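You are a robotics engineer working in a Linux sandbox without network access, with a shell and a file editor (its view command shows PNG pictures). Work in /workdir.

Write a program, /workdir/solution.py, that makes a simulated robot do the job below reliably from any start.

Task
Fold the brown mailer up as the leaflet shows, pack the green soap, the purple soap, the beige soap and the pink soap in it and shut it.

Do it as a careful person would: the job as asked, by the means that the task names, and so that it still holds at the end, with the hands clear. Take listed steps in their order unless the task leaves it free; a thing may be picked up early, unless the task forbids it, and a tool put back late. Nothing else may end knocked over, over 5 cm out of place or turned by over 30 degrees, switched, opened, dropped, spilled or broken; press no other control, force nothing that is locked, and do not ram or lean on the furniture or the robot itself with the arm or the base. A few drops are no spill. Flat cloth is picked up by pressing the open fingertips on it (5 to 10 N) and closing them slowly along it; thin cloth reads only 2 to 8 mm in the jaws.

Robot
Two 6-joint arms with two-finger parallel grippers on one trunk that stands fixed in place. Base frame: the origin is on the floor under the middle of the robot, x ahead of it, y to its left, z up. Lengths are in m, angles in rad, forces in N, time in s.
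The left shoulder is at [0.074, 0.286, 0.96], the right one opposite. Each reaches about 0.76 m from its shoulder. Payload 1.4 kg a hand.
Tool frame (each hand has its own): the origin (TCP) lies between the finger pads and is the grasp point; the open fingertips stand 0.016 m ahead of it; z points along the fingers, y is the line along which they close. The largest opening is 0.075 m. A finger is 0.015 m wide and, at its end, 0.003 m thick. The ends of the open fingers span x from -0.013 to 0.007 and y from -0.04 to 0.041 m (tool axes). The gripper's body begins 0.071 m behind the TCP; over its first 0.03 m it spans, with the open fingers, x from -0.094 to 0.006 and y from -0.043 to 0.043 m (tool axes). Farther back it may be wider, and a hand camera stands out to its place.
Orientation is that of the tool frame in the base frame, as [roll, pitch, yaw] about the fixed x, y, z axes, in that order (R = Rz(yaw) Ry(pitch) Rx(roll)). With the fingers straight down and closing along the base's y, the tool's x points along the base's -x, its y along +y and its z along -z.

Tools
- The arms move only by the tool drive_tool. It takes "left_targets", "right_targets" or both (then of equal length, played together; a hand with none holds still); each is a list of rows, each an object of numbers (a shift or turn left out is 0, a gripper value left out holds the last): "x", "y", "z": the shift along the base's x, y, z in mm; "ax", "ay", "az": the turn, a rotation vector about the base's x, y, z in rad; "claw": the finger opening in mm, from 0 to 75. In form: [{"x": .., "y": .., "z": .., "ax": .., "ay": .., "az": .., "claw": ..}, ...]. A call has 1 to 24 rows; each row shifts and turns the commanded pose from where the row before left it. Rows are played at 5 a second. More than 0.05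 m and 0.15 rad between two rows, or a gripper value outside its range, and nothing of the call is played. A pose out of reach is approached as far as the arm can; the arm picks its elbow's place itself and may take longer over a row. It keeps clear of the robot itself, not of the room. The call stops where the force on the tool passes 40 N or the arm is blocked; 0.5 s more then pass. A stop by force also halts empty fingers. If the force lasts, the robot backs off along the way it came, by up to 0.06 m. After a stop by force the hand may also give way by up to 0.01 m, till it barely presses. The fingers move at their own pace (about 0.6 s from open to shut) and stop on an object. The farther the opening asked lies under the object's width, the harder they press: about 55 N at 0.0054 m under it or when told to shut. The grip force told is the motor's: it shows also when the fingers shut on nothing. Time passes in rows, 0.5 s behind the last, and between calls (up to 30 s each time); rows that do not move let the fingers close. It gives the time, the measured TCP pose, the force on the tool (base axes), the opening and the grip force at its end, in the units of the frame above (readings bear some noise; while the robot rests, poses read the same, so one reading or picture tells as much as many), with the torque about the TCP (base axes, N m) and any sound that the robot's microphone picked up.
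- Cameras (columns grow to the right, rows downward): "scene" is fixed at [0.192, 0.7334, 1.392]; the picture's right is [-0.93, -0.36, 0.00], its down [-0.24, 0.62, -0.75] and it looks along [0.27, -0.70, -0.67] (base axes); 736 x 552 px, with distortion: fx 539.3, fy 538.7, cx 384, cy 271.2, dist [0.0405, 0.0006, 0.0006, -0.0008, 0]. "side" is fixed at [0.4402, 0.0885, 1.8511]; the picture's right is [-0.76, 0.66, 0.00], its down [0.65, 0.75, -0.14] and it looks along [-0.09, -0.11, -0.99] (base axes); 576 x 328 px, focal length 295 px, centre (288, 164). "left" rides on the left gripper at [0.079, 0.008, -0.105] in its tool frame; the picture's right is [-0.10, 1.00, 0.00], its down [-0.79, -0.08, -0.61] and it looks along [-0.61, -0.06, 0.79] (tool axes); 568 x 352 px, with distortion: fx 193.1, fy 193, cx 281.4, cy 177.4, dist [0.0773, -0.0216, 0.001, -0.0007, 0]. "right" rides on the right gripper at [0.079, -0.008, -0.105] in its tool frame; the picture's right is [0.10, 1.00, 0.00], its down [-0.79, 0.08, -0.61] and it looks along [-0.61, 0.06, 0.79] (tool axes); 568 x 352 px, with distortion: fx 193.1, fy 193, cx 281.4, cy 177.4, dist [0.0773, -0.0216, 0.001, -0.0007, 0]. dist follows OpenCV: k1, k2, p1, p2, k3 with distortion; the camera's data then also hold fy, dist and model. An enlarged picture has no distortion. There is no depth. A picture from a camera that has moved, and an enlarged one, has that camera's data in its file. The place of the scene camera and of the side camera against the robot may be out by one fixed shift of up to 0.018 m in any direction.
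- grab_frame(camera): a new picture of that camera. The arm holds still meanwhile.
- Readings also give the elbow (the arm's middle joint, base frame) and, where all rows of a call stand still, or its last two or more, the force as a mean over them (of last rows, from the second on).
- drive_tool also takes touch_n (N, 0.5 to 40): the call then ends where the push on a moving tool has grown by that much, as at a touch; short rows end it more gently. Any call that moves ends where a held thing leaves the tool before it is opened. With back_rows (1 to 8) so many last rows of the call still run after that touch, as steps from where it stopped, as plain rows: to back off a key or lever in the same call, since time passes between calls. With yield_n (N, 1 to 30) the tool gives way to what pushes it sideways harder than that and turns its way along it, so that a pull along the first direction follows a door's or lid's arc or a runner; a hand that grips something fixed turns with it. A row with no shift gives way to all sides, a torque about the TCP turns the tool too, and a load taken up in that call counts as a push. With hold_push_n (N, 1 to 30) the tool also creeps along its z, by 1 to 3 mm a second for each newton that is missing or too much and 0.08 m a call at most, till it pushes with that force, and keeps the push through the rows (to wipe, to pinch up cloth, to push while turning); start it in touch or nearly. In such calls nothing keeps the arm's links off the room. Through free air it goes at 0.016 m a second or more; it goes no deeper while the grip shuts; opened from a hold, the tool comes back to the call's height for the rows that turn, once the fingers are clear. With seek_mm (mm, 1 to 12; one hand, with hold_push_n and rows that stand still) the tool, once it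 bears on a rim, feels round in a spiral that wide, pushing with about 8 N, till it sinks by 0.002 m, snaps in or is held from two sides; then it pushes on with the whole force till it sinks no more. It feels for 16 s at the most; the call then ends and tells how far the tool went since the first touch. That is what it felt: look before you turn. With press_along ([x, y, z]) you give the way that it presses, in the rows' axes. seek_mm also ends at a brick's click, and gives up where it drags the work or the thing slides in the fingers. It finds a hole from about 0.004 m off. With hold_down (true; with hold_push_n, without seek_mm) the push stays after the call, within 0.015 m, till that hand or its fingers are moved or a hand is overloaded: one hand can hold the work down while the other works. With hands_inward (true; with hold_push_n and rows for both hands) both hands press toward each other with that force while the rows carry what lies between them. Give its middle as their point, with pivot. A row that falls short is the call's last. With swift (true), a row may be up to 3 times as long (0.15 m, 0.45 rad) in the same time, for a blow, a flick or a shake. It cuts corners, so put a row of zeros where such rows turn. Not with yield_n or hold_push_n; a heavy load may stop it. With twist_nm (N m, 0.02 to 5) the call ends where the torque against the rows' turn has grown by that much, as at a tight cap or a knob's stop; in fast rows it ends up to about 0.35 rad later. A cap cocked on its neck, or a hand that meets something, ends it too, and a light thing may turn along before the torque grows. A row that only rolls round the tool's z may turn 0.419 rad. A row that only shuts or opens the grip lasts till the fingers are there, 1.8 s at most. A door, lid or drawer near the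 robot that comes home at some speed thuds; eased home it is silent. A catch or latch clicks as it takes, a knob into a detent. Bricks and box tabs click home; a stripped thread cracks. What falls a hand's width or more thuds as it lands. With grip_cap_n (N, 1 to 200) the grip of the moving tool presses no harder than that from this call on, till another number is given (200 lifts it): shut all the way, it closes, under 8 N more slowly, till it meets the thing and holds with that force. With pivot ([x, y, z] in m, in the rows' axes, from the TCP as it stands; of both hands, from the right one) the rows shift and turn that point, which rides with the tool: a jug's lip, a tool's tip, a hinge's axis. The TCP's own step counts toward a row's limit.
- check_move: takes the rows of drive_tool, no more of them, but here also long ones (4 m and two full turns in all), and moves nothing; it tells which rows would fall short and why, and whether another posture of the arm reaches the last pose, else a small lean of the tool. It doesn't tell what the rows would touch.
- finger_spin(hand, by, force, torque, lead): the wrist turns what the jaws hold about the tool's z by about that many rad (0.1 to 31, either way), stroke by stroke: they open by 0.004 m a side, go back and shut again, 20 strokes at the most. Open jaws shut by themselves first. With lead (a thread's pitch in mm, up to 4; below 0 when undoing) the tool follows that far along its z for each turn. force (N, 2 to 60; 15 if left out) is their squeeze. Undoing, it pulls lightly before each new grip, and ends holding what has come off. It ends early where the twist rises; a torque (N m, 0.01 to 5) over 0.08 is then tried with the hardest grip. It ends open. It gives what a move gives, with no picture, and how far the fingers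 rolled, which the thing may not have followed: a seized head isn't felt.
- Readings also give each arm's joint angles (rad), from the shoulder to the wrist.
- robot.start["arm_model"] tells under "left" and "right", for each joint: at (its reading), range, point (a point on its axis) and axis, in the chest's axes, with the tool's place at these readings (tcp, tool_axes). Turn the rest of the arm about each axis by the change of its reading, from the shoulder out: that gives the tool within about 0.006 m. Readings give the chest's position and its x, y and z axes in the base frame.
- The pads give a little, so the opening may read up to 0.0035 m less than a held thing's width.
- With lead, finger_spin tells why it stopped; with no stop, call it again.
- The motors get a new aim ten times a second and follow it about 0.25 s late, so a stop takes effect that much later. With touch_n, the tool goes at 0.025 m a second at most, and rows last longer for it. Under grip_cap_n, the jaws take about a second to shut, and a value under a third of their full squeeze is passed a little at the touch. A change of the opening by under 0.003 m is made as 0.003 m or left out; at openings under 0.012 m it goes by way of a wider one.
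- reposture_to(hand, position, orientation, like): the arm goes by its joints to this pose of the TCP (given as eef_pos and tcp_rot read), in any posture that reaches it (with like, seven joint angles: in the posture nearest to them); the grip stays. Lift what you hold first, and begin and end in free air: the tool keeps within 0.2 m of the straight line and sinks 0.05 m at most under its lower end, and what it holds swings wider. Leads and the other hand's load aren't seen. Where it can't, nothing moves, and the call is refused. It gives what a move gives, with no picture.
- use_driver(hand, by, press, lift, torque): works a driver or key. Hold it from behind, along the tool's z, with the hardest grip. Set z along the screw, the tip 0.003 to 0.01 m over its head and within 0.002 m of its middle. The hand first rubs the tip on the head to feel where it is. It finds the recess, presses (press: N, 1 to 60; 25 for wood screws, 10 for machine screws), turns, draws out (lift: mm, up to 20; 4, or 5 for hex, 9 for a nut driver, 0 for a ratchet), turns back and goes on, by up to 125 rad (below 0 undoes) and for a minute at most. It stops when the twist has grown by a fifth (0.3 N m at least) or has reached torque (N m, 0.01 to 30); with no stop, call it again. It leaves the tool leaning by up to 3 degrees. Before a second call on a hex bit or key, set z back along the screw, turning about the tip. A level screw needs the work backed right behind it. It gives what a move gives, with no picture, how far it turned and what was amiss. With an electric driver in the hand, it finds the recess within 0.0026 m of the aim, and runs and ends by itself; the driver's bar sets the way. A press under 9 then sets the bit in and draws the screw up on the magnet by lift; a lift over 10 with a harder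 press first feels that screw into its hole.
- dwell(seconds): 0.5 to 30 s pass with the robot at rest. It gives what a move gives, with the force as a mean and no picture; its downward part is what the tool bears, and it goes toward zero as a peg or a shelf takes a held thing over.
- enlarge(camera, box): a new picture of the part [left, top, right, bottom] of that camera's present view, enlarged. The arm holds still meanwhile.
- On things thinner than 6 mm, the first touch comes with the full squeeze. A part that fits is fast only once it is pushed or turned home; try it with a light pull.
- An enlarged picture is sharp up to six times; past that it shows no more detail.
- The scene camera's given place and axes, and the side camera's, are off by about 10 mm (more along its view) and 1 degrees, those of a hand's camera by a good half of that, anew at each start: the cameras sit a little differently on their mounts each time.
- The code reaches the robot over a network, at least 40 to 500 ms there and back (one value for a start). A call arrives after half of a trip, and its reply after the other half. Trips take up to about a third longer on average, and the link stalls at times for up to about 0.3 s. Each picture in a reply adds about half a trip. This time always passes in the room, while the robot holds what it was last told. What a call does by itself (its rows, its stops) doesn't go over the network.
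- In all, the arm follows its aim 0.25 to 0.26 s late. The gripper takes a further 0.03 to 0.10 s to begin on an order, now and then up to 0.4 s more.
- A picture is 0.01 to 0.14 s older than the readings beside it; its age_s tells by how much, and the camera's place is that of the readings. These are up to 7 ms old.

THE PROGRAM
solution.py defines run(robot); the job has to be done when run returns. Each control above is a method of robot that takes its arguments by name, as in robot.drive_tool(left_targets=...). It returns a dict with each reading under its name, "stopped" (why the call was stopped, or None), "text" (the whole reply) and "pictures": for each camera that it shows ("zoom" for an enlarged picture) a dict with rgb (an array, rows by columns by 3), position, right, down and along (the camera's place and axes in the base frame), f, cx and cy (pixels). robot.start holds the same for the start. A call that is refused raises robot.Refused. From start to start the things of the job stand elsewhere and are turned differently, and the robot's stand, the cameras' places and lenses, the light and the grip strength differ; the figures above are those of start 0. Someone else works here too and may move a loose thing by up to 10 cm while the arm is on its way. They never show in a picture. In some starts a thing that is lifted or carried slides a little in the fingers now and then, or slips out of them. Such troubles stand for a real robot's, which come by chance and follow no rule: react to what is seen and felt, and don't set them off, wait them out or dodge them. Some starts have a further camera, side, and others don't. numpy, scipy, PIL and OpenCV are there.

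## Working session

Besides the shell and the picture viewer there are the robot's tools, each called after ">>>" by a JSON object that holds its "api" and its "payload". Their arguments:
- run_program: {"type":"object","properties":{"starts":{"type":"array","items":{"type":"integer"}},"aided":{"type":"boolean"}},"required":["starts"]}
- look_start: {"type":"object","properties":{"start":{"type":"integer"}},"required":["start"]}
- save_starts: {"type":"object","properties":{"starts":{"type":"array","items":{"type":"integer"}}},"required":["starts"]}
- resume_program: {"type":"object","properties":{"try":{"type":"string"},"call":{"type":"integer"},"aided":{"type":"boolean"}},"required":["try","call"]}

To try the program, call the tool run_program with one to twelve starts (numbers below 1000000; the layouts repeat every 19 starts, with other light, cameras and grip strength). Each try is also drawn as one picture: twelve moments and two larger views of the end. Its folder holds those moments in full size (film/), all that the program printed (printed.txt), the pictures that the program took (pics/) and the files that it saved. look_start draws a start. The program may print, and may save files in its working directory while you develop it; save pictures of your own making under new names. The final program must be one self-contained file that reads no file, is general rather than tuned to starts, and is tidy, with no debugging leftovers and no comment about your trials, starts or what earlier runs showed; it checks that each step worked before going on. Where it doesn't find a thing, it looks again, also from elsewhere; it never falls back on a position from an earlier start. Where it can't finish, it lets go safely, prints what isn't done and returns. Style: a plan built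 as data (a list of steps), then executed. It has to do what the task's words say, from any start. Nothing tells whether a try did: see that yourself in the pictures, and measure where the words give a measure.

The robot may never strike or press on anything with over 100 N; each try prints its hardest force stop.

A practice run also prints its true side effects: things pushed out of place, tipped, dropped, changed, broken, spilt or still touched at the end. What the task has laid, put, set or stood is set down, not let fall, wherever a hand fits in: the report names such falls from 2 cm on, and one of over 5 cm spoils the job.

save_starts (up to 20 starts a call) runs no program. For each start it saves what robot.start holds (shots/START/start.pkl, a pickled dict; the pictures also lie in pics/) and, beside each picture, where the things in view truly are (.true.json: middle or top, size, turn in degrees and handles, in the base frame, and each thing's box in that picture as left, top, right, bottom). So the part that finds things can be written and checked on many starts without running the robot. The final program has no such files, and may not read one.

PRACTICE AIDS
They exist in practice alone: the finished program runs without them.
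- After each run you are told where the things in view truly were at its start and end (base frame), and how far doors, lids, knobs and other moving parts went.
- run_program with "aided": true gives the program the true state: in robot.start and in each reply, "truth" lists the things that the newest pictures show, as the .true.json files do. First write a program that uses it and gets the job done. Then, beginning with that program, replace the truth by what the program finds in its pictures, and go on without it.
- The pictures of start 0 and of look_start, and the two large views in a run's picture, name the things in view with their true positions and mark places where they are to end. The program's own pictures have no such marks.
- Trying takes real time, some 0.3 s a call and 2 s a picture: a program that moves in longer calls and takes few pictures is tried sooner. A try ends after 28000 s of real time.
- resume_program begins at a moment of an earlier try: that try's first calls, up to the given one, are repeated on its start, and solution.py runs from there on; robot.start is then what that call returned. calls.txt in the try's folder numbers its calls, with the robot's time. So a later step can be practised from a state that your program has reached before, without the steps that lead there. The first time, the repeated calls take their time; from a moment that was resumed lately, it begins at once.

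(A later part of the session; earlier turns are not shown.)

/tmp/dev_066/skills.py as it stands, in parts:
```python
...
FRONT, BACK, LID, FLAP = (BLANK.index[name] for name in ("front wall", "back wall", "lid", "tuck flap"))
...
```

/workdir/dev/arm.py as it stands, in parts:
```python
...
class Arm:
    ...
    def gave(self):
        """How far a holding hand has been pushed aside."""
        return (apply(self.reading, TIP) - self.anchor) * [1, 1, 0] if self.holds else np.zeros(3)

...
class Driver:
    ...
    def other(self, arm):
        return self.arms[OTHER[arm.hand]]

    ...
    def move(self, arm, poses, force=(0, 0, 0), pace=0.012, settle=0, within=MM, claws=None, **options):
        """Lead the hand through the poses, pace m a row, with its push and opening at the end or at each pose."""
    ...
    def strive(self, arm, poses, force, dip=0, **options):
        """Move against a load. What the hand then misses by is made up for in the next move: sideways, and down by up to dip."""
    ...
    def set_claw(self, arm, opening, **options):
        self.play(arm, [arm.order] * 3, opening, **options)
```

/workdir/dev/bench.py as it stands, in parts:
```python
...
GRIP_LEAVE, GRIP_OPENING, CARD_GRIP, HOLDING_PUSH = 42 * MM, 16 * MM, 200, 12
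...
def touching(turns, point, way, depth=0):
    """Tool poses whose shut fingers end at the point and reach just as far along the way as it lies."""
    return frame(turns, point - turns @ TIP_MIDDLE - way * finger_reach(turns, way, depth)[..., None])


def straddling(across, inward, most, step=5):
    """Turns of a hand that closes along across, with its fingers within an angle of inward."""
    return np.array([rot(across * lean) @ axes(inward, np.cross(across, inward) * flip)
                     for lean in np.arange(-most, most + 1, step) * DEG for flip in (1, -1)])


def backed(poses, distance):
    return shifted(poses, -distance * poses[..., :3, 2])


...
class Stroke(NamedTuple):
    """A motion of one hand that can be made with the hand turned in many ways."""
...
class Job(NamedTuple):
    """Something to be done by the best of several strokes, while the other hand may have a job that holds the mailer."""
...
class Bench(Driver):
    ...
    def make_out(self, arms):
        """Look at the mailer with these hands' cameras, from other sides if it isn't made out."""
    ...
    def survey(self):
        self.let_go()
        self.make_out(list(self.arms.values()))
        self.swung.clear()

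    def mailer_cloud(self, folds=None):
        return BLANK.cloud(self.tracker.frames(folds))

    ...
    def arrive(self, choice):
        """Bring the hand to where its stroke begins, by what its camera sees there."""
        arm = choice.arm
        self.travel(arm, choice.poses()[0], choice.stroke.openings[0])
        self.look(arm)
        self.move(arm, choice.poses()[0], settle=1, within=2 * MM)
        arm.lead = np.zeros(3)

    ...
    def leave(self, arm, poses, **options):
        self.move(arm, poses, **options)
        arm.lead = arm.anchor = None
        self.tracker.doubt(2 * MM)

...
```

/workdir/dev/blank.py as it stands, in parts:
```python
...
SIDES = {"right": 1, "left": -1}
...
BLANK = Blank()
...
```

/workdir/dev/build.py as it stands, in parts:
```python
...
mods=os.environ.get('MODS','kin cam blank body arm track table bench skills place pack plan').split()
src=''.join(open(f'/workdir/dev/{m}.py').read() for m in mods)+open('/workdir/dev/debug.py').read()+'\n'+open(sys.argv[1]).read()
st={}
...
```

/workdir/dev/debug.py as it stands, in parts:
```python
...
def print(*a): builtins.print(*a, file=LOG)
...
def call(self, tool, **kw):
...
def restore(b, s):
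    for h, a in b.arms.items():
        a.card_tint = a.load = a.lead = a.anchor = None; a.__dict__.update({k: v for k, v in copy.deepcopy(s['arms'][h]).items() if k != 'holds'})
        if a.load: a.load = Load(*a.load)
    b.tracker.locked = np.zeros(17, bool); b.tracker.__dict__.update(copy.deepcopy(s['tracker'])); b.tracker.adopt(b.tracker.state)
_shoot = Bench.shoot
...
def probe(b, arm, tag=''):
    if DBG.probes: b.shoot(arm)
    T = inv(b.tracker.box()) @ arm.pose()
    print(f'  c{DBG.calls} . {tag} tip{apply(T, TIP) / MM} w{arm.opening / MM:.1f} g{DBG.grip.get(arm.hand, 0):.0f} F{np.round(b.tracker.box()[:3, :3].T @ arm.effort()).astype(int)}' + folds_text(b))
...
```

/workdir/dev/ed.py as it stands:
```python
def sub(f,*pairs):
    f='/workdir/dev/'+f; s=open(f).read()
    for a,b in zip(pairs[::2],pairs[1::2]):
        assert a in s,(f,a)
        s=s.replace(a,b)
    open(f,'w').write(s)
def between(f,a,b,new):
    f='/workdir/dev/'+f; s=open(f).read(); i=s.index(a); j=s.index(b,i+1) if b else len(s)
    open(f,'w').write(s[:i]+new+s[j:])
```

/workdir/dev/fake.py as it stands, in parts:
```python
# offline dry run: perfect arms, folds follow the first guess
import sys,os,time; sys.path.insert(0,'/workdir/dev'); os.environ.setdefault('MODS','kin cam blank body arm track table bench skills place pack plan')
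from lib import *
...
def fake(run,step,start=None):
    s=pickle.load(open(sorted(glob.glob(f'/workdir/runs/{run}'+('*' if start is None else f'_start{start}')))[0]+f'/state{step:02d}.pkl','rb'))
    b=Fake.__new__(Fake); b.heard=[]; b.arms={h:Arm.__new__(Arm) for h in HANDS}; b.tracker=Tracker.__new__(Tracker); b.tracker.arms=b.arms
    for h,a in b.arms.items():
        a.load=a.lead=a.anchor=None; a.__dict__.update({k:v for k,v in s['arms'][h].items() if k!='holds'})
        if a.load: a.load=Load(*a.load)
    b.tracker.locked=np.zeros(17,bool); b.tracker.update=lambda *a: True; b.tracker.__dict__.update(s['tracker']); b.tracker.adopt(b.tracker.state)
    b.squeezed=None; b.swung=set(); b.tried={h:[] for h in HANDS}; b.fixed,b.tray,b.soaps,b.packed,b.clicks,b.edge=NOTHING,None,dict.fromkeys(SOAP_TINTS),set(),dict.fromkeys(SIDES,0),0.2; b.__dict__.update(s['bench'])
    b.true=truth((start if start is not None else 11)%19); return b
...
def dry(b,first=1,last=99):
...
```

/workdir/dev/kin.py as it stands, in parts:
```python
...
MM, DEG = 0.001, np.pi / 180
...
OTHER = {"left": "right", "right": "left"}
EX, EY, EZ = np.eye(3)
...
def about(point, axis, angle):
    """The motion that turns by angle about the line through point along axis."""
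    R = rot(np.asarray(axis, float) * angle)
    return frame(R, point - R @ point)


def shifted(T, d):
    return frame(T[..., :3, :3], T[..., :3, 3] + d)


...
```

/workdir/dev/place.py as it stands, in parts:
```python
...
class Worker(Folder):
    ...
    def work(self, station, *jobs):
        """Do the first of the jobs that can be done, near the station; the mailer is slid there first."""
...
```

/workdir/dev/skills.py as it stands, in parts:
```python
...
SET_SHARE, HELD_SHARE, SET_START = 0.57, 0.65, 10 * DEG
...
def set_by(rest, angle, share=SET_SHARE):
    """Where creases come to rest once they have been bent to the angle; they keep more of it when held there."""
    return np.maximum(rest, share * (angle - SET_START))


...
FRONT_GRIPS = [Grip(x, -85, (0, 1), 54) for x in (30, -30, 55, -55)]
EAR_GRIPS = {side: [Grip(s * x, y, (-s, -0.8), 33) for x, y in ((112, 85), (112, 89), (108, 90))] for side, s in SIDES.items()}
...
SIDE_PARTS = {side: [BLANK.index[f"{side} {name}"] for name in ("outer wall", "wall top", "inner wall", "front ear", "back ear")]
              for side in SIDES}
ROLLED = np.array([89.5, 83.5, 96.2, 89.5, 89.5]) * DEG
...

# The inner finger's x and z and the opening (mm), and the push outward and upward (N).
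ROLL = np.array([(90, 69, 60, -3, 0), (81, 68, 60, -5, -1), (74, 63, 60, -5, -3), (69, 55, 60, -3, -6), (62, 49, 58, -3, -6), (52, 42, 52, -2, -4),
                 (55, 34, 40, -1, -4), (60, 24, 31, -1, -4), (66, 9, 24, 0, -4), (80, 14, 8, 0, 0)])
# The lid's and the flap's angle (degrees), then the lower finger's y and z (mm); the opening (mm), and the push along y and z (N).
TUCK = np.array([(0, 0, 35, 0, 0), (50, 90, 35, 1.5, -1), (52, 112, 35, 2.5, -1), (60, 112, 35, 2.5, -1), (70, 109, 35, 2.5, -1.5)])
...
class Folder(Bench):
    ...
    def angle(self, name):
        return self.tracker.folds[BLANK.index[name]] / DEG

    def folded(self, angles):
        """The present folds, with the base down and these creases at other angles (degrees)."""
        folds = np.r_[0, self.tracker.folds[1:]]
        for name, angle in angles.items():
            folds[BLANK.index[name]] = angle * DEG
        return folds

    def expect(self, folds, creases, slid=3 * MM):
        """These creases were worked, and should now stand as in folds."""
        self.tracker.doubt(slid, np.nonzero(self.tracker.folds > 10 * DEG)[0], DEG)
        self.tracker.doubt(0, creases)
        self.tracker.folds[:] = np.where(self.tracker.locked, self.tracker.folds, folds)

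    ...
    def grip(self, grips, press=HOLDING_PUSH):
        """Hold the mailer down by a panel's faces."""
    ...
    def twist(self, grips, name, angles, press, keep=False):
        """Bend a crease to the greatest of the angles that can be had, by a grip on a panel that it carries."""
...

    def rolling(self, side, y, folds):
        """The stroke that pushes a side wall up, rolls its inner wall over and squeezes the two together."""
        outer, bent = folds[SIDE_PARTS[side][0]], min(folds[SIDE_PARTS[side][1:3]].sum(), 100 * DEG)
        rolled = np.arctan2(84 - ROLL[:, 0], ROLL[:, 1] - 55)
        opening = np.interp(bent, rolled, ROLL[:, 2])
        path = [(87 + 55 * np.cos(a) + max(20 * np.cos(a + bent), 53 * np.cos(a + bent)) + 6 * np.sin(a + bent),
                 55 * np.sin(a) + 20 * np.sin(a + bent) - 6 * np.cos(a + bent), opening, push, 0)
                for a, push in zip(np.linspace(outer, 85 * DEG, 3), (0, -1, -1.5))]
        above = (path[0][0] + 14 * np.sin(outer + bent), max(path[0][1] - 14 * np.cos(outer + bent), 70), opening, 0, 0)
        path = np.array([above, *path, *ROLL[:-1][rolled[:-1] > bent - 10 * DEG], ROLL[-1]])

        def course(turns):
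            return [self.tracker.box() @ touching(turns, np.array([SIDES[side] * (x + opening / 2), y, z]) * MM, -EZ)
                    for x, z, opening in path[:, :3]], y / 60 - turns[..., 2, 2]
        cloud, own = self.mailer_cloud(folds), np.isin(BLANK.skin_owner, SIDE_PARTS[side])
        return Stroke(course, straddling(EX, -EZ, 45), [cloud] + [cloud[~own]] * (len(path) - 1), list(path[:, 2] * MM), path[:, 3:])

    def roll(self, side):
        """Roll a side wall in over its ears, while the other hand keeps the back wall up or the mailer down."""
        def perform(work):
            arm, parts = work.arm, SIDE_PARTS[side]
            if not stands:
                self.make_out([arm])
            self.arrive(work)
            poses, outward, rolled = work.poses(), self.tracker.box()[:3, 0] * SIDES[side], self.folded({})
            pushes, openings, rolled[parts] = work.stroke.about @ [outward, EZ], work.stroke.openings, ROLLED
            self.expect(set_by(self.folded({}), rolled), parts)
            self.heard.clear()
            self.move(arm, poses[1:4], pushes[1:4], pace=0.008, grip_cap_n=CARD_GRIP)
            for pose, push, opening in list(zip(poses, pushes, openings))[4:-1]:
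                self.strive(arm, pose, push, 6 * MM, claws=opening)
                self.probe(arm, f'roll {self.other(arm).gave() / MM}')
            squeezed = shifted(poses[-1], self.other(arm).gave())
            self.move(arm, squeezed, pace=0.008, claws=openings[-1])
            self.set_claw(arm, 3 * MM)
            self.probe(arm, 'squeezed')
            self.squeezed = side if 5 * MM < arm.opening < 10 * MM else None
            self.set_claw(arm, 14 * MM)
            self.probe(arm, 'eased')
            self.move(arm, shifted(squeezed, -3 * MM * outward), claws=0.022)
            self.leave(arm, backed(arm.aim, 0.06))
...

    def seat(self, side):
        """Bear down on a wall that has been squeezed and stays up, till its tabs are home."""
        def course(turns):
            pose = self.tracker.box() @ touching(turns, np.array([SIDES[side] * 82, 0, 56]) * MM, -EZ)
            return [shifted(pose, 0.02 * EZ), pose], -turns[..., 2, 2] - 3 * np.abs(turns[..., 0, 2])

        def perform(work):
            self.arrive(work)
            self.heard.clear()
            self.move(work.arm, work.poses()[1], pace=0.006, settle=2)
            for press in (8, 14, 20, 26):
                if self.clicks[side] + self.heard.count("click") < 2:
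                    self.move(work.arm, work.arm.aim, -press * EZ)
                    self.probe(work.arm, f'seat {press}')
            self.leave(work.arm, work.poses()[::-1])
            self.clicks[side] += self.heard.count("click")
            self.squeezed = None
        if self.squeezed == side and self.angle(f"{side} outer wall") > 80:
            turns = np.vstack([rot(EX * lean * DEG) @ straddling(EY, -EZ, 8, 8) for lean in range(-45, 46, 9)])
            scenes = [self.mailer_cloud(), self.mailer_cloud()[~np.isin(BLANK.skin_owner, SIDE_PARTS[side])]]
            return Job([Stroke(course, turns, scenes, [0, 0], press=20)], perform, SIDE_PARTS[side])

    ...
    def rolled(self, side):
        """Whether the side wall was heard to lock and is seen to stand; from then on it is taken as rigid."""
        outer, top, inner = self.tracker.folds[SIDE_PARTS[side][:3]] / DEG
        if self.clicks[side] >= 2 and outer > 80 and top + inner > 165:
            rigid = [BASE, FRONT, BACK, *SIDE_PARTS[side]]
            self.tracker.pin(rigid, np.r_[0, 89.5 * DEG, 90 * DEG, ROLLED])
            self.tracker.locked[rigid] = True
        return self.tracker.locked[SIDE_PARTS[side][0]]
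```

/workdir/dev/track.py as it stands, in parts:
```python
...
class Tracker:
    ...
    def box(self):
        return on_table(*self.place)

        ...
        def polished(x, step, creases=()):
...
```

```bash
cd /workdir && cat dev/track.py dev/place.py
```

```text
# ---------------------------------------------------------------- finding the cameras, the hands and the mailer

def edge_search(image, uv, normals, reach, blur, hidden=None):
    """Along each normal, within reach pixels: where the image falls most steeply, and by how much."""
    most = np.ceil(np.max(reach)) + 1
    steps = np.arange(-most, most + 0.1, 0.5 if most < 10 else 1)
    grid = uv[:, None] + steps[:, None] * normals[:, None]
    fall = -np.gradient(sample(cv2.GaussianBlur(image, (0, 0), blur), grid), steps, axis=1) * (blur + 0.6)
    away = steps / np.reshape(reach, (-1, 1))
    fall *= np.where(np.abs(away) <= 1, 1 - 0.4 * away ** 2, 0)
    if hidden is not None:
        fall *= sample(hidden, grid) < 0.1
    return peak(fall, steps)


def picture_normals(view, camera, points, tangents, outward):
    """The points' pixels, and there the unit normals of their edges, on the outward side."""
    uv = view.project(points, camera)
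    along = view.project(points + tangents * MM, camera) - uv
    normals = unit(along[:, ::-1] * [1, -1])
    return uv, normals * np.sign((normals * (view.project(points + outward * MM, camera) - uv)).sum(1))[:, None]


def find_mount(nominal, shots):
    """The hand camera's pose in its tool frame, from the fingers' outlines in pictures at several openings."""
    z = np.r_[np.linspace(-36, 10, 24), 15]
    is_tip = np.tile(z > 14, 2)
    side, z = np.repeat([1, -1], len(z)), np.tile(z, 2)
    thickness = np.interp(z, PAD_Z, PAD_THICKNESS) * np.where(is_tip, 0.5, 1)
    mount, spread = nominal, np.array([0.005, 0.005, 0.01, 0.008, 0.008, 0.008])
    for reach in (22, 14, 8, 5, 4, 3, 3):
        seen = []
        for view, opening in shots:
            points = np.column_stack([6 + 0 * z, side * (opening / MM / 2 + thickness), z]) * MM
            slope = (np.interp(z + 1, PAD_Z, PAD_THICKNESS) - thickness) * side
            uv, normals = picture_normals(view, mount, points, np.column_stack([0 * z, slope, 1 + 0 * z]), side[:, None] * EY)
            normals[is_tip] = unit(uv[is_tip] - view.project(points[is_tip] - [0, 0, 2 * MM], mount))
            darkness = -np.minimum(view.rgb.max(2), 2 * np.median(view.rgb[-25:, 200:360].max(2)) + 60)
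            offset, strength = edge_search(darkness, uv, normals, np.where(is_tip, 2 * reach, reach), 0.7)
            good = (strength > 6) & (~is_tip | (reach < 10))
            seen.append((view, points[good], (uv + offset[:, None] * normals)[good], normals[good] * (1 + is_tip[good, None])))

        def misfit(d):
            off = [((view.project(p, nudge(nominal, d)) - uv) * n).sum(1) / (0.12 * reach) for view, p, uv, n in seen]
            return np.concatenate(off + [d / spread])
        begin = np.r_[(inv(nominal) @ mount)[:3, 3], rotvec((inv(nominal) @ mount)[:3, :3])]
        fit = least_squares(misfit, begin, loss="soft_l1" if reach > 6 else "cauchy", x_scale=0.003)
        mount = nudge(nominal, fit.x)
    return mount, np.sum(np.abs(fit.fun[:-6]) < 2.5) / len(z) / len(shots)


def tints(rgb):
    """For each pixel, how warm and how green its colour is, whatever its brightness."""
    sharp, soft = (np.log(cv2.GaussianBlur(rgb, (0, 0), blur) + 8) for blur in (0.7, 1.3))
    return np.dstack([sharp[..., 0] - sharp[..., 2], soft @ np.float32([-0.5, 1, -0.5])])


class Sight:
    """A hand camera's picture, sorted into card, other things, and what the robot itself may hide."""

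    def __init__(self, arm, view, other):
        self.arm, self.q, self.view, self.tints = arm, arm.q + arm.give(arm.q, arm.order), view, tints(view.rgb)
        self.brown = view.rgb[..., 0] - view.rgb[..., 2]
        self.hidden = np.ones_like(self.brown)
        self.hidden[3:-3, 3:-3] = 0
        own = np.vstack([shape(arm.opening).skin, apply(arm.load.held @ frame(rot(-EZ * arm.load.turn)), SOAP_SKIN) if arm.load else NOTHING])
        points = np.vstack([apply(arm.pose(), own[own[:, 2] > -0.095]), arm_cloud(other, other.pose()[None], other.opening)])
        local = apply(inv(self.camera()), points)
        for uv, depth in zip(view.pixels(local), local[:, 2]):
            if depth > 0.02:
                cv2.circle(self.hidden, (round(uv[0]), round(uv[1])), round(2 + 0.008 * view.focal[0] / depth), 1, -1)
        self.card_tint = self.warmest() if arm.card_tint is None else arm.card_tint
        warmer, greener = np.moveaxis(self.tints - np.float32(self.card_tint), -1, 0)
        self.card = np.clip(1.5 + warmer / 0.28, 0, 1) * (np.abs(greener) < 0.11)

    def warmest(self):
        """The tint of the warm patches on the table, before it is known where the card lies."""
        tint, seen = from_above(self, self.tints)
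        tint = tint[seen & (np.abs(MAP[..., :2] - (0.45, 0.15)) < (0.25, 0.4)).all(-1)]
        return np.median(tint[tint[:, 0] >= min(np.quantile(tint[:, 0], 0.2) + 0.33, tint[:, 0].max())], 0)

    def camera(self, errors=None):
        return self.arm.placed(self.q, errors) @ self.arm.mount

    def silhouette(self, frames, scale, camera=None):
        """The part of the picture, at this scale, that the mailer would fill."""
        local = inv(self.camera() if camera is None else camera) @ frames
        T = local[BLANK.rim_owner]
        points = turned(T[:, :3, :3], BLANK.rim) + T[:, :3, 3]
        mask = np.zeros((self.view.size[::-1] * scale).astype(int), np.uint8)
        for face in (-HALF_CARD, HALF_CARD) if scale > 1 else (0,):
            p = points + face * T[:, :3, 2]
            uv = np.round(((self.view.pixels(p) + 0.5) * scale - 0.5) * 16).astype(np.int32)
            for rim, ahead in zip(np.split(uv, BLANK.rim_ends), np.split(p[:, 2] > 0.015, BLANK.rim_ends)):
                if ahead.sum() > 2:
                    cv2.fillPoly(mask, [rim[ahead]], 1, shift=4)
        return mask

    def gains(self, frames):
        """At half the scale, what it speaks for a model that it covers each pixel."""
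        _, blobs = cv2.connectedComponents((self.card > 0.5).astype(np.uint8))
        own = np.isin(blobs, blobs[self.silhouette(frames, 1) > 0])
        gain = (self.card * (1 + 0.8 * own) - 1) * (1 - self.hidden)
        return 4 * cv2.resize(gain.astype(np.float32), None, fx=0.5, fy=0.5, interpolation=cv2.INTER_AREA)


class Tracker:
    """A Kalman filter over the errors of both arms, the mailer's place and its folds, fed with its silhouettes."""

    MAILER, PLACE, FOLDS = slice(2 * ERRORS, None), slice(2 * ERRORS, 2 * ERRORS + 3), slice(2 * ERRORS + 3, None)

    def __init__(self, arms):
        self.arms = arms
        self.state = np.r_[ERROR_MEAN, ERROR_MEAN, np.zeros(3 + len(BLANK.names))]
        self.cov = np.diag(np.r_[ERROR_SPREAD, ERROR_SPREAD, 0.03, 0.03, 0.1, np.zeros(len(BLANK.names))] ** 2)
        self.slots = {hand: np.arange(ERRORS) + i * ERRORS for i, hand in enumerate(HANDS)}
        self.last = {hand: arm.q for hand, arm in arms.items()}
        self.locked = np.zeros(len(BLANK.names), bool)
        self.adopt(self.state)

    def adopt(self, state):
        self.state, self.place, self.folds = state, state[self.PLACE], state[self.FOLDS]
        for hand, arm in self.arms.items():
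            arm.errors = state[self.slots[hand][0]:self.slots[hand][-1] + 1]

    def box(self):
        return on_table(*self.place)

    def frames(self, folds=None):
        return BLANK.frames(self.box(), self.folds if folds is None else folds)

    def doubt(self, slid=0, creases=(), by=8 * DEG):
        """Allow for the mailer having slid and turned, and for these creases having changed."""
        spread = np.zeros(len(self.state))
        spread[self.PLACE] = slid, slid, 10 * slid
        spread[self.FOLDS][list(creases)] = by
        spread[self.FOLDS][self.locked] = 0
        self.cov = self.cov + np.diag(spread ** 2)

    def pin(self, creases, angles):
        """These creases are known to stand at these angles."""
        slots, self.folds[creases] = self.FOLDS.start + np.array(creases), angles
        self.cov[slots], self.cov[:, slots] = 0, 0

    def age(self, arm):
        """What was left over of an arm's error fades as its posture changes."""
        kept = np.exp(-0.05 - norm(arm.q - self.last[arm.hand]) / 0.6)
        slots, self.last[arm.hand] = self.slots[arm.hand][LEFTOVER], arm.q
        self.state[slots] *= kept
        self.cov[slots] *= kept
        self.cov[:, slots] *= kept
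        self.cov[slots, slots] += (1 - kept ** 2) * ERROR_SPREAD[LEFTOVER] ** 2

    def search(self, sights, swung):
        """The state in which the mailer, shifted and with its creases swung, best covers the card in the pictures.
        What is far from what was expected needs the more evidence, the surer that was."""
        expected, spread = self.state[self.MAILER].copy(), np.sqrt(np.abs(np.diag(self.cov)[self.MAILER]))
        spread = np.maximum(spread, np.r_[5 * MM, 5 * MM, np.full(len(spread) - 2, 2 * DEG)])
        seen = [(sight, sight.camera(), sight.gains(self.frames())) for sight in sights]
        wide, loose = ([], []) if swung is None else ([i for i in swung if not self.locked[i]], np.nonzero(~self.locked)[0])

        @functools.cache
        def worth(x):
            if x[3] and not LEAST_TILT < x[3] < x[3 + BACK] + LEAST_TILT:
                return -np.inf
            frames = BLANK.frames(on_table(*x[:3]), np.array(x[3:]))
            covered = sum(gain[sight.silhouette(frames, 0.5, camera) > 0].sum() for sight, camera, gain in seen)
            return covered - 45 * np.log1p(((x - expected) / spread) ** 2).sum()

        def varied(x, i, values):
            return max((x[:i] + (value,) + x[i + 1:] for value in (x[i], *values)), key=worth)

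        def polished(x, step, creases=()):
            for _ in range(4):
                begun = x
                for i in [0, 1, 2, *(3 + crease for crease in creases)]:
                    size = MM if i < 2 else 0.5 * DEG if i == 2 else DEG
                    x = varied(x, i, x[i] + step * size * np.array([-1, 1, -2, 2, -3, 3] if i < 3 else [-1, 1, -2, 2]))
                if x[:3] == begun[:3]:
                    break
            return x
        beam = [polished(polished(tuple(expected), 16), 6)]
        for _ in wide[:4]:
            swings = {varied(x, 3 + i, np.arange(-36 * ("ear" in BLANK.names[i]), 170, 12) * DEG) for x in beam for i in wide} - set(beam)
            better = {polished(x, 5, wide) for x in sorted(swings, key=worth)[-4:]}
            beam = sorted(better.union(beam), key=worth)[-3:]
        best = np.array(polished(polished(beam[-1], 3, loose), 1.5, loose))
        self.cov = self.cov + np.diag(np.r_[np.zeros(2 * ERRORS), np.minimum(np.abs(best - expected), 3 * spread)] ** 2)
        if not best[3]:
            self.pin([BASE], 0)
        return np.r_[self.state[:2 * ERRORS], best]

    def outline(self, sight):
        """The mailer's outline as the camera should see it: pixels, normals, and how each moves with the state."""
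        arm, view, camera, frames = sight.arm, sight.view, sight.camera(), self.frames()
        own = np.tile(np.nonzero(~BLANK.at_root)[0], 2)
        owner = BLANK.owner[own]
        R = frames[owner, :3, :3]
        points, along = turned(R, BLANK.points[own]) + frames[owner, :3, 3], turned(R, np.cross(BLANK.normals[own], EZ))
        aside = np.cross(along, unit(camera[:3, 3] - points)) * np.repeat([1, -1], len(own) // 2)[:, None]
        broadside, aside = norm(aside), unit(aside)
        faces = R[:, :, 2] * np.sign((R[:, :, 2] * aside).sum(1))[:, None]
        points = points + HALF_CARD * np.where((BLANK.beyond[own] < 0)[:, None], faces, aside)
        uv, normals = picture_normals(view, camera, points, along, aside)
        mask = sight.silhouette(frames, 2).astype(np.float32)
        keep = view.holds(uv) & (sample(sight.hidden, uv) < 0.1) & (broadside > 0.35)
        for beyond in (0.9, 2, 3.5):
            keep &= sample(mask, 2 * (uv + beyond * normals) + 0.5) < 0.5
        points, uv, normals, owner = points[keep], uv[keep], normals[keep], owner[keep]
        slope = np.column_stack([((view.project(points + 1e-5 * e, camera) - uv) * normals).sum(1) / 1e-5 for e in np.eye(3)])
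        lines = np.hstack([slope, np.cross(points, slope)])
        H = np.zeros((len(points), len(self.state)))
        for slot, change in zip(self.slots[arm.hand], np.eye(ERRORS) * 1e-5):
            motion = sight.camera(arm.errors + change) @ inv(camera)
            H[:, slot] = -lines @ np.r_[motion[:3, 3], rotvec(motion[:3, :3])] / 1e-5
        H[:, self.PLACE] = np.column_stack([slope[:, :2], lines @ np.r_[np.cross(self.box()[:3, 3], EZ), EZ]])
        hinges, ways = BLANK.hinges(frames)
        H[:, self.FOLDS] = lines @ np.hstack([np.cross(hinges, ways), ways]).T * BLANK.carries.T[owner]
        return uv, normals, H

    def fit(self, sights, guess):
        """Suit the state to the outlines in the pictures; gives the share of them that is found where it should be."""
        prior, prior_cov = self.state.copy(), self.cov
        self.adopt(guess)
        for most in (20, 12, 8, 5, 3, 3):
            rows = []
            for sight in sights:
                uv, normals, H = self.outline(sight)
                if len(uv):
                    reach = np.minimum(most, 3 + 3 * np.sqrt(np.abs(((H @ prior_cov) * H).sum(1))))
                    image = sight.brown if most < 5 else 20 * sight.card
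                    offset, strength = edge_search(image, uv, normals, reach, 0.7 + most / 30, sight.hidden)
                    inner, outer = (sample(sight.card, uv + (offset + k)[:, None] * normals) for k in (-1.5, 3))
                    rows.append((H, offset, reach, (strength > 2.5) & (inner > 0.3) & (outer < 0.5)))
            if not rows:
                return 0.5
            H, offset, reach, found = map(np.concatenate, zip(*rows))
            wanted, change, noise = offset + H @ (self.state - prior), self.state - prior, 0.2 + reach / 8
            for slack in (3, 2, 1, 1):
                weights = found / (1 + ((wanted - H @ change) / noise / slack) ** 2) ** 2 / (3 * noise) ** 2
                cov = np.linalg.solve(np.eye(len(prior)) + prior_cov @ (H.T * weights) @ H, prior_cov)
                change = cov @ (H.T * weights) @ wanted
            self.adopt(prior + change)
        self.cov = (cov + cov.T) / 2
        return (np.sum(found & (np.abs(wanted - H @ change) < 1.3)) + 5) / (len(found) + 10)

    def update(self, sights, swung=None, least=0.7):
        """Take in pictures, after these creases may have swung; tells whether the mailer was made out in them."""
        for sight in sights:
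            self.age(sight.arm)
        state, cov = self.state.copy(), self.cov
        self.share = self.fit(sights, self.search(sights, swung))
        if self.share < least:
            self.adopt(state)
            self.cov = cov
            return False
        if self.folds[BASE] <= LEAST_TILT:
            self.pin([BASE], 0)
        for sight in sights:
            inside = cv2.erode(sight.silhouette(self.frames(), 1), np.ones((5, 5))) > sight.hidden
            if sight.arm.card_tint is None and inside.sum() > 500:
                sight.arm.card_tint = np.median(sight.tints[inside], 0)
        return True


# ---------------------------------------------------------------- where the work is done

OVERVIEWS = [((0.31, 0.2, 1.0), 5), ((0.36, 0.14, 1.03), 20), ((0.3, 0.33, 1.01), 8), ((0.4, 0.25, 1.0), 12)]
STRIDE = np.array([0.02, 0.02, 10 * DEG])
STRIDES = np.argwhere(np.ones((21, 35, 25))) - (10, 17, 12)
SLIDING_ROOM, FETCHING, TABLE_FRICTION = 18 * MM, 2.5, 0.35


class Worker(Folder):
    """Finds the things, and takes the mailer to where the hands can do each job."""

    def overview(self, place, tilt):
        for arm in self.arms.values():
            goal = frame(rot(-EY * tilt * DEG) @ axes(-EZ, -EX), np.multiply(place, [1, SIDE_OF[arm.hand], 1]))
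            self.move(arm, goal, pace=0.03, claws=WATCH_OPENING)
        return [self.sight(arm) for arm in self.arms.values()]

    def calibrate(self):
        """Find where each hand's camera sits, from how it sees the fingers."""
        self.restart()
        for arm in self.arms.values():
            for x, y, z in ((0.4, 0.24, 0.93), (0.34, 0.3, 0.9), (0.35, 0.15, 0.92)):
                self.move(arm, frame(axes(-EZ, -EX), (x, y * SIDE_OF[arm.hand], z)), pace=0.03)
                shots = []
                for opening in (0.075, 0.05, 0.025):
                    self.set_claw(arm, opening)
                    shots.append((self.shoot(arm), arm.opening))
                arm.mount, share = find_mount(MOUNTS[arm.hand], shots)
                if share > 0.6:
                    break
            else:
                raise Trouble(f"the {arm.hand} camera doesn't show its fingers")

    def explore(self):
        """Find the blank, the table's edge in front of it, the leaflet and the tray."""
        self.calibrate()
        for place, tilt in OVERVIEWS:
            near = self.overview(place, tilt)
            (_, *self.tracker.place[:]), k = max((find_blank(sight), k) for k, sight in enumerate(near))
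            if self.tracker.update([near[k]]):
                self.tracker.update([self.sight(self.watch_mailer(near[1 - k].arm, VIEWPOINTS[0]))])
                far = self.overview((0.47, 0.2, 0.98), 28)
                self.tray, self.edge = find_tray(near + far), self.mailer_cloud()[:, 0].min()
                if self.tray.any():
                    self.fixed = np.vstack([find_leaflet(far, self.edge), rim_of(self.tray) + 8 * MM * EZ])
                    return
        raise Trouble("the blank or the tray is nowhere to be seen")

    def room_at(self, places):
        """How far the mailer would be from other things, the trunk and the table's edge at these places."""
        motions = frame(rot(places[:, 2:] * EZ), places * [1, 1, 0] + (TABLE + MM) * EZ).astype(np.float32)
        rim = apply(inv(self.tracker.box()), self.mailer_cloud()[:len(BLANK.points):4])
        gaps = cKDTree(self.things).query(MAP[:, :, None] + np.outer(np.arange(9) * 0.02, EZ), distance_upper_bound=0.1)[0]
        gaps[..., 0] = np.minimum(gaps[..., 0], MAP_CELL * (ndimage.distance_transform_edt(~self.tray) - ndimage.distance_transform_edt(self.tray)))
        room = apply(motions, BLANK.outline[0])[..., 0].min(1) - self.edge + SLIDING_ROOM
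        for points in apply(motions, rim).swapaxes(0, 1):
            cells = np.clip(np.round((points - MAP[0, 0]) / (MAP_CELL, MAP_CELL, 0.02)), 0, np.array(gaps.shape) - 1).astype(int)
            room = np.minimum.reduce([room, gaps[tuple(cells.T)], trunk_gap(points)])
        return room

    def handles(self):
        """The grips by which the mailer can be carried."""
        if self.angle("front wall") > 60:
            return FRONT_GRIPS
        return [grip for side in SIDES for grip in EAR_GRIPS[side] if self.angle(f"{side} back ear") > 60]

    def sites(self, station):
        """Ways along which the mailer can be slid, to ever less handy places; the empty way leaves it where it is."""
        cells = STRIDES if self.handles() else STRIDES[STRIDES[:, 2] == 0]
        room, strides = self.room_at(self.tracker.place + cells * STRIDE), norm(cells)
        cells = cells[room >= np.minimum(room[strides == 0] + MM * (strides - 2), SLIDING_ROOM)]
        places, here, tree = self.tracker.place + cells * STRIDE, norm(cells).argmin(), cKDTree(cells)
        far, came = dijkstra(tree.sparse_distance_matrix(tree, 1.8, output_type="coo_matrix"), indices=here, return_predecessors=True)
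        cost = 0.2 * far + FETCHING * (far > 0) + (0 if station is None else norm((places - station) / STRIDE))
        for _ in range(40):
            way = [cost.argmin()]
            if cost[way[0]] == np.inf:
                return
            cost[(norm(cells - cells[way[0]]) < 1.9) & ((far > 0) | (way[0] == here))] = np.inf
            while way[0] != here:
                way.insert(0, came[way[0]])
            yield places[way[1:]]

    def site_for(self, jobs, station):
        """The way to the handiest place at which one of the jobs can be done, and how it is done there."""
        here = self.tracker.place.copy()
        for places in self.sites(station):
            self.tracker.place[:] = [here, *places][-1]
            way = next(filter(None, map(self.plan, filter(None, (make() for make in jobs)))), None)
            self.tracker.place[:] = here
            if way:
                return places, way
        raise OutOfReach("the hands can't get at it")

    def carrying(self, hold, places):
        """A hold on the mailer that goes on to take it through these places."""
        motions = [on_table(*place) @ inv(self.tracker.box()) for place in places]

        def course(turns):
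            poses, merit = hold.course(turns)
            return [*poses, *(motion @ poses[-1] for motion in motions)], merit
        return hold._replace(course=course, scenes=hold.scenes + [NOTHING] * len(places), openings=hold.openings + hold.openings[-1:] * len(places))

    def carry(self, places):
        """Slide the mailer along the places, as far as one hand can take it."""
        def perform(work):
            hold.perform(work)
            arm, motions = work.arm, np.array([on_table(*place) for place in places[:count]]) @ inv(self.tracker.box())
            poses = np.array([arm.aim, *(motions @ arm.aim)])
            drags = TABLE_FRICTION * work.stroke.press * unit(np.diff(apply(poses, TIP), axis=0))
            self.move(arm, poses, arm.force + np.vstack([drags[:1], drags]), settle=3, within=4 * MM)
            self.probe(arm, f'carried miss{arm.miss() / MM}')
            self.tracker.place[:] = places[count - 1] + arm.miss() * [1, 1, 0]
            self.expect(self.tracker.folds, [], 6 * MM)
        for hold in filter(None, (self.handles() and self.grip(self.handles(), 3), self.press(BASE_PRESSES[:3], 9))):
            for count in range(len(places), 0, -1):
                if way := self.plan(Job([self.carrying(stroke, places[:count]) for stroke in hold.strokes], perform, hold.bends)):
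                    return self.do(way)
        raise OutOfReach("no hand can move the mailer")

    def work(self, station, *jobs):
        """Do the first of the jobs that can be done, near the station; the mailer is slid there first."""
        for carried in range(7):
            places, way = self.site_for(jobs, station if carried < 4 else None)
            if not len(places):
                return self.do(way)
            self.carry(places)
            self.survey()
        raise Trouble("the mailer doesn't come to where it is wanted")

    def fold(self, station, *jobs):
        """Do one of the jobs and see what came of it; a mailer that has tipped onto its lid is righted instead."""
        self.work(station, *([lambda: self.held_back_wall("back wall")] if self.tracker.folds[BASE] else jobs))
        self.survey()
```

```bash
cd /workdir && cat > /tmp/edit1.py <<'EOF'
import sys; sys.path.insert(0,'/workdir/dev')
from ed import *
between('skills.py', "# The inner finger's x and z and the opening", "# The lid's and the flap's angle", '''# The inner finger's x and z and the opening (mm), the hand's lean outward (degrees), the push outward and upward (N), and the stay (s).
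CREASE = np.array([(90, 70, 60, 0, -2, 0, 0), (83, 68, 60, 0, -2.5, -0.5, 0), (77, 64, 60, 0, -2.5, -1.5, 0), (73, 59, 60, 0, -2, -2.5, 0),
                   (71, 53, 60, 0, -2, -4, 0), (71, 47, 56, 0, -2, -6, 6), (60, 42, 48, 0, -1, -4, 0), (56, 34, 40, 0, -1, -3, 0)])
CREASE_AGAIN = np.array([(55, 69, 45, 40, -2.5, 0, 0), (70, 57, 25, 40, -2.5, -2, 0), (70, 46, 21, 20, -2, -6, 10), (60, 42, 33, 0, -1, -4, 0),
                         (56, 34, 36, 0, -1, -3, 0)])
ROLL = np.array([(60, 24, 31, 0, -1, -3, 0), (66, 9, 24, 0, 0, -4, 0), (80, 18, 8, 0, 0, 0, 0)])
''')
between('skills.py', "    def rolling(self, side, y, folds):", "    def seat(self, side):", '''    def rolling(self, side, y, folds):
        """The stroke that pushes a side wall up, rolls its inner wall over and squeezes the two together."""
        outer, bent = folds[SIDE_PARTS[side][0]], folds[SIDE_PARTS[side][1:3]].sum()
        if bent < 60 * DEG:
            path = [(87 + 55 * np.cos(a) + max(20 * np.cos(a + bent), 53 * np.cos(a + bent)) + 6 * np.sin(a + bent),
                     55 * np.sin(a) + 20 * np.sin(a + bent) - 6 * np.cos(a + bent), 60, 0, push, 0, 0)
                    for a, push in zip(np.linspace(outer, 85 * DEG, 3), (0, -1, -1.5))]
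            above = (path[0][0] + 14 * np.sin(outer + bent), max(path[0][1] - 14 * np.cos(outer + bent), 70), 60, 0, 0, 0, 0)
            path = np.array([above, *path, *CREASE[np.arctan2(84 - CREASE[:, 0], CREASE[:, 1] - 55) > bent - 10 * DEG], *ROLL])
        else:
            shoulder = np.array([87 + 52 * np.cos(outer), 52 * np.sin(outer)])
            path = np.array([*((*(shoulder + by), 50, 40, 0, 0, 0) for by in ((-21, 48), (-41, 16))), *CREASE_AGAIN, *ROLL])

        def course(turns):
            fingers = path[:, :2] @ [SIDES[side] * EX, EZ] * MM + y * MM * EY
            return [self.tracker.box() @ about(finger, SIDES[side] * EY, lean * DEG) @ touching(turns, finger + SIDES[side] * EX * opening * MM / 2, -EZ)
                    for finger, (opening, lean) in zip(fingers, path[:, 2:4])], y / 60 - turns[..., 2, 2]
        cloud, own = self.mailer_cloud(folds), np.isin(BLANK.skin_owner, SIDE_PARTS[side])
        return Stroke(course, straddling(EX, -EZ, 45), [cloud] + [cloud[~own]] * (len(path) - 1), list(path[:, 2] * MM), path[:, 4:])

    def home(self, arm, side):
        """Bear down till both tabs of this side have been heard to go home."""
        for press in (10, 18, 26):
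            if self.clicks[side] + self.heard.count("click") < 2:
                self.move(arm, arm.aim, -press * EZ)
                self.probe(arm, f'home {press}')

    def roll(self, side):
        """Roll a side wall in over its ears, while the other hand keeps the back wall up or the mailer down."""
        def perform(work):
            arm, parts = work.arm, SIDE_PARTS[side]
            if not stands:
                self.make_out([arm])
            self.arrive(work)
            poses, outward, rolled = work.poses(), self.tracker.box()[:3, 0] * SIDES[side], self.folded({})
            pushes, stays, openings, rolled[parts] = work.stroke.about[:, :2] @ [outward, EZ], work.stroke.about[:, 2], work.stroke.openings, ROLLED
            sprung = np.where(self.tracker.locked, rolled, set_by(before, rolled, HELD_SHARE))
            self.expect(sprung, parts)
            self.heard.clear()
            for pose, push, stay, opening in list(zip(poses, pushes, stays, openings))[1:-1]:
                self.strive(arm, pose, push, 12 * MM, claws=opening, grip_cap_n=CARD_GRIP)
                if stay:
                    self.call("dwell", seconds=stay)
                self.probe(arm, f'roll {self.other(arm).gave() / MM}')
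            self.move(arm, shifted(poses[-1], self.other(arm).gave()), pace=0.008, claws=openings[-1])
            self.set_claw(arm, 3 * MM)
            self.probe(arm, 'squeezed')
            self.squeezed = side if 5 * MM < arm.opening < 10 * MM else None
            self.move(arm, arm.pose(), grip_cap_n=14)
            if self.squeezed:
                self.home(arm, side)
            self.move(arm, arm.pose())
            self.set_claw(arm, 14 * MM, grip_cap_n=CARD_GRIP)
            self.probe(arm, 'eased')
            self.move(arm, shifted(arm.aim, -3 * MM * outward), claws=0.022)
            self.leave(arm, backed(arm.aim, 0.06))
            self.clicks[side] += self.heard.count("click")
            self.tracker.rivals = [rolled, sprung]
            self.expect(rolled if self.clicks[side] else sprung, parts)
        before, stands = self.folded({}), self.angle("back wall") > 80
        hold = self.grip(FRONT_GRIPS) if stands else self.twist(EAR_GRIPS[OTHER[side]], "back wall", [90], 10, keep=True)
        return Job([self.rolling(side, y, self.folded({"back wall": 90})) for y in (-20, -5, 10)], perform, SIDE_PARTS[side] + [FRONT, BACK], hold)

''')
sub('skills.py', '''            for press in (8, 14, 20, 26):
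                if self.clicks[side] + self.heard.count("click") < 2:
                    self.move(work.arm, work.arm.aim, -press * EZ)
                    self.probe(work.arm, f'seat {press}')
''', '''            self.home(work.arm, side)
''', '''        outer, top, inner = self.tracker.folds[SIDE_PARTS[side][:3]] / DEG
        if self.clicks[side] >= 2 and outer > 80 and top + inner > 165:
''', '''        if self.clicks[side] >= 2 and self.angle(f"{side} outer wall") > 80:
''')
sub('track.py', '''        self.locked = np.zeros(len(BLANK.names), bool)
''', '''        self.locked = np.zeros(len(BLANK.names), bool)
        self.rivals = []        # other folds that the last job may have left
''', '''        beam = [polished(polished(tuple(expected), 16), 6)]
''', '''        beam = sorted({polished(polished((*expected[:3], *folds), 16), 6) for folds in (expected[3:], *self.rivals)}, key=worth)
''')
sub('bench.py', '''        self.swung.clear()
''', '''        self.swung.clear()
        self.tracker.rivals = []
''')
sub('debug.py', "b.tracker.locked = np.zeros(17, bool); ", "b.tracker.locked = np.zeros(17, bool); b.tracker.rivals = []; ")
sub('fake.py', "b.tracker.locked=np.zeros(17,bool); ", "b.tracker.locked=np.zeros(17,bool); b.tracker.rivals=[]; ")
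EOF
cat dev/ed.py; python3 /tmp/edit1.py; grep -n "def about" -A6 dev/kin.py; cat > /tmp/t.py <<'EOF'
import sys; sys.path.insert(0,'/workdir/dev')
from fake import *
b=fake('074',14,1)
print(dict(zip(BLANK.names,np.round(b.tracker.folds/DEG))))
dry(b,10,12)
b=fake('074',14,1)
b.tracker.folds[SIDE_PARTS['right'][:3]]=np.array([51,41,61])*DEG
b.tracker.folds[SIDE_PARTS['left'][:3]]=np.array([51,41,61])*DEG
dry(b,10,12)
EOF
time python3 /tmp/t.py
```

```text
def sub(f,*pairs):
    f='/workdir/dev/'+f; s=open(f).read()
    for a,b in zip(pairs[::2],pairs[1::2]):
        assert a in s,(f,a)
        s=s.replace(a,b)
    open(f,'w').write(s)
def between(f,a,b,new):
    f='/workdir/dev/'+f; s=open(f).read(); i=s.index(a); j=s.index(b,i+1) if b else len(s)
    open(f,'w').write(s[:i]+new+s[j:])
76:def about(point, axis, angle):
77-    """The motion that turns by angle about the line through point along axis."""
78-    R = rot(np.asarray(axis, float) * angle)
79-    return frame(R, point - R @ point)
80-
81-
82-def shifted(T, d):
{'base': np.float64(0.0), 'front wall': np.float64(87.0), 'back wall': np.float64(39.0), 'lid': np.float64(-2.0), 'tuck flap': np.float64(-0.0), 'right back ear': np.float64(87.0), 'right front ear': np.float64(84.0), 'right outer wall': np.float64(48.0), 'right wall top': np.float64(-1.0), 'right inner wall': np.float64(0.0), 'right wing': np.float64(0.0), 'left back ear': np.float64(90.0), 'left front ear': np.float64(80.0), 'left outer wall': np.float64(47.0), 'left wall top': np.float64(1.0), 'left inner wall': np.float64(0.0), 'left wing': np.float64(-0.0)}
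10c(40,6,-87)r 11R ok
10 !{"the hands can't get at it", 'again'} FAILED rolling the right wall in [  42.3   12.4 -107. ]
real	0m26.300s
user	0m25.591s
sys	0m0.515s
```

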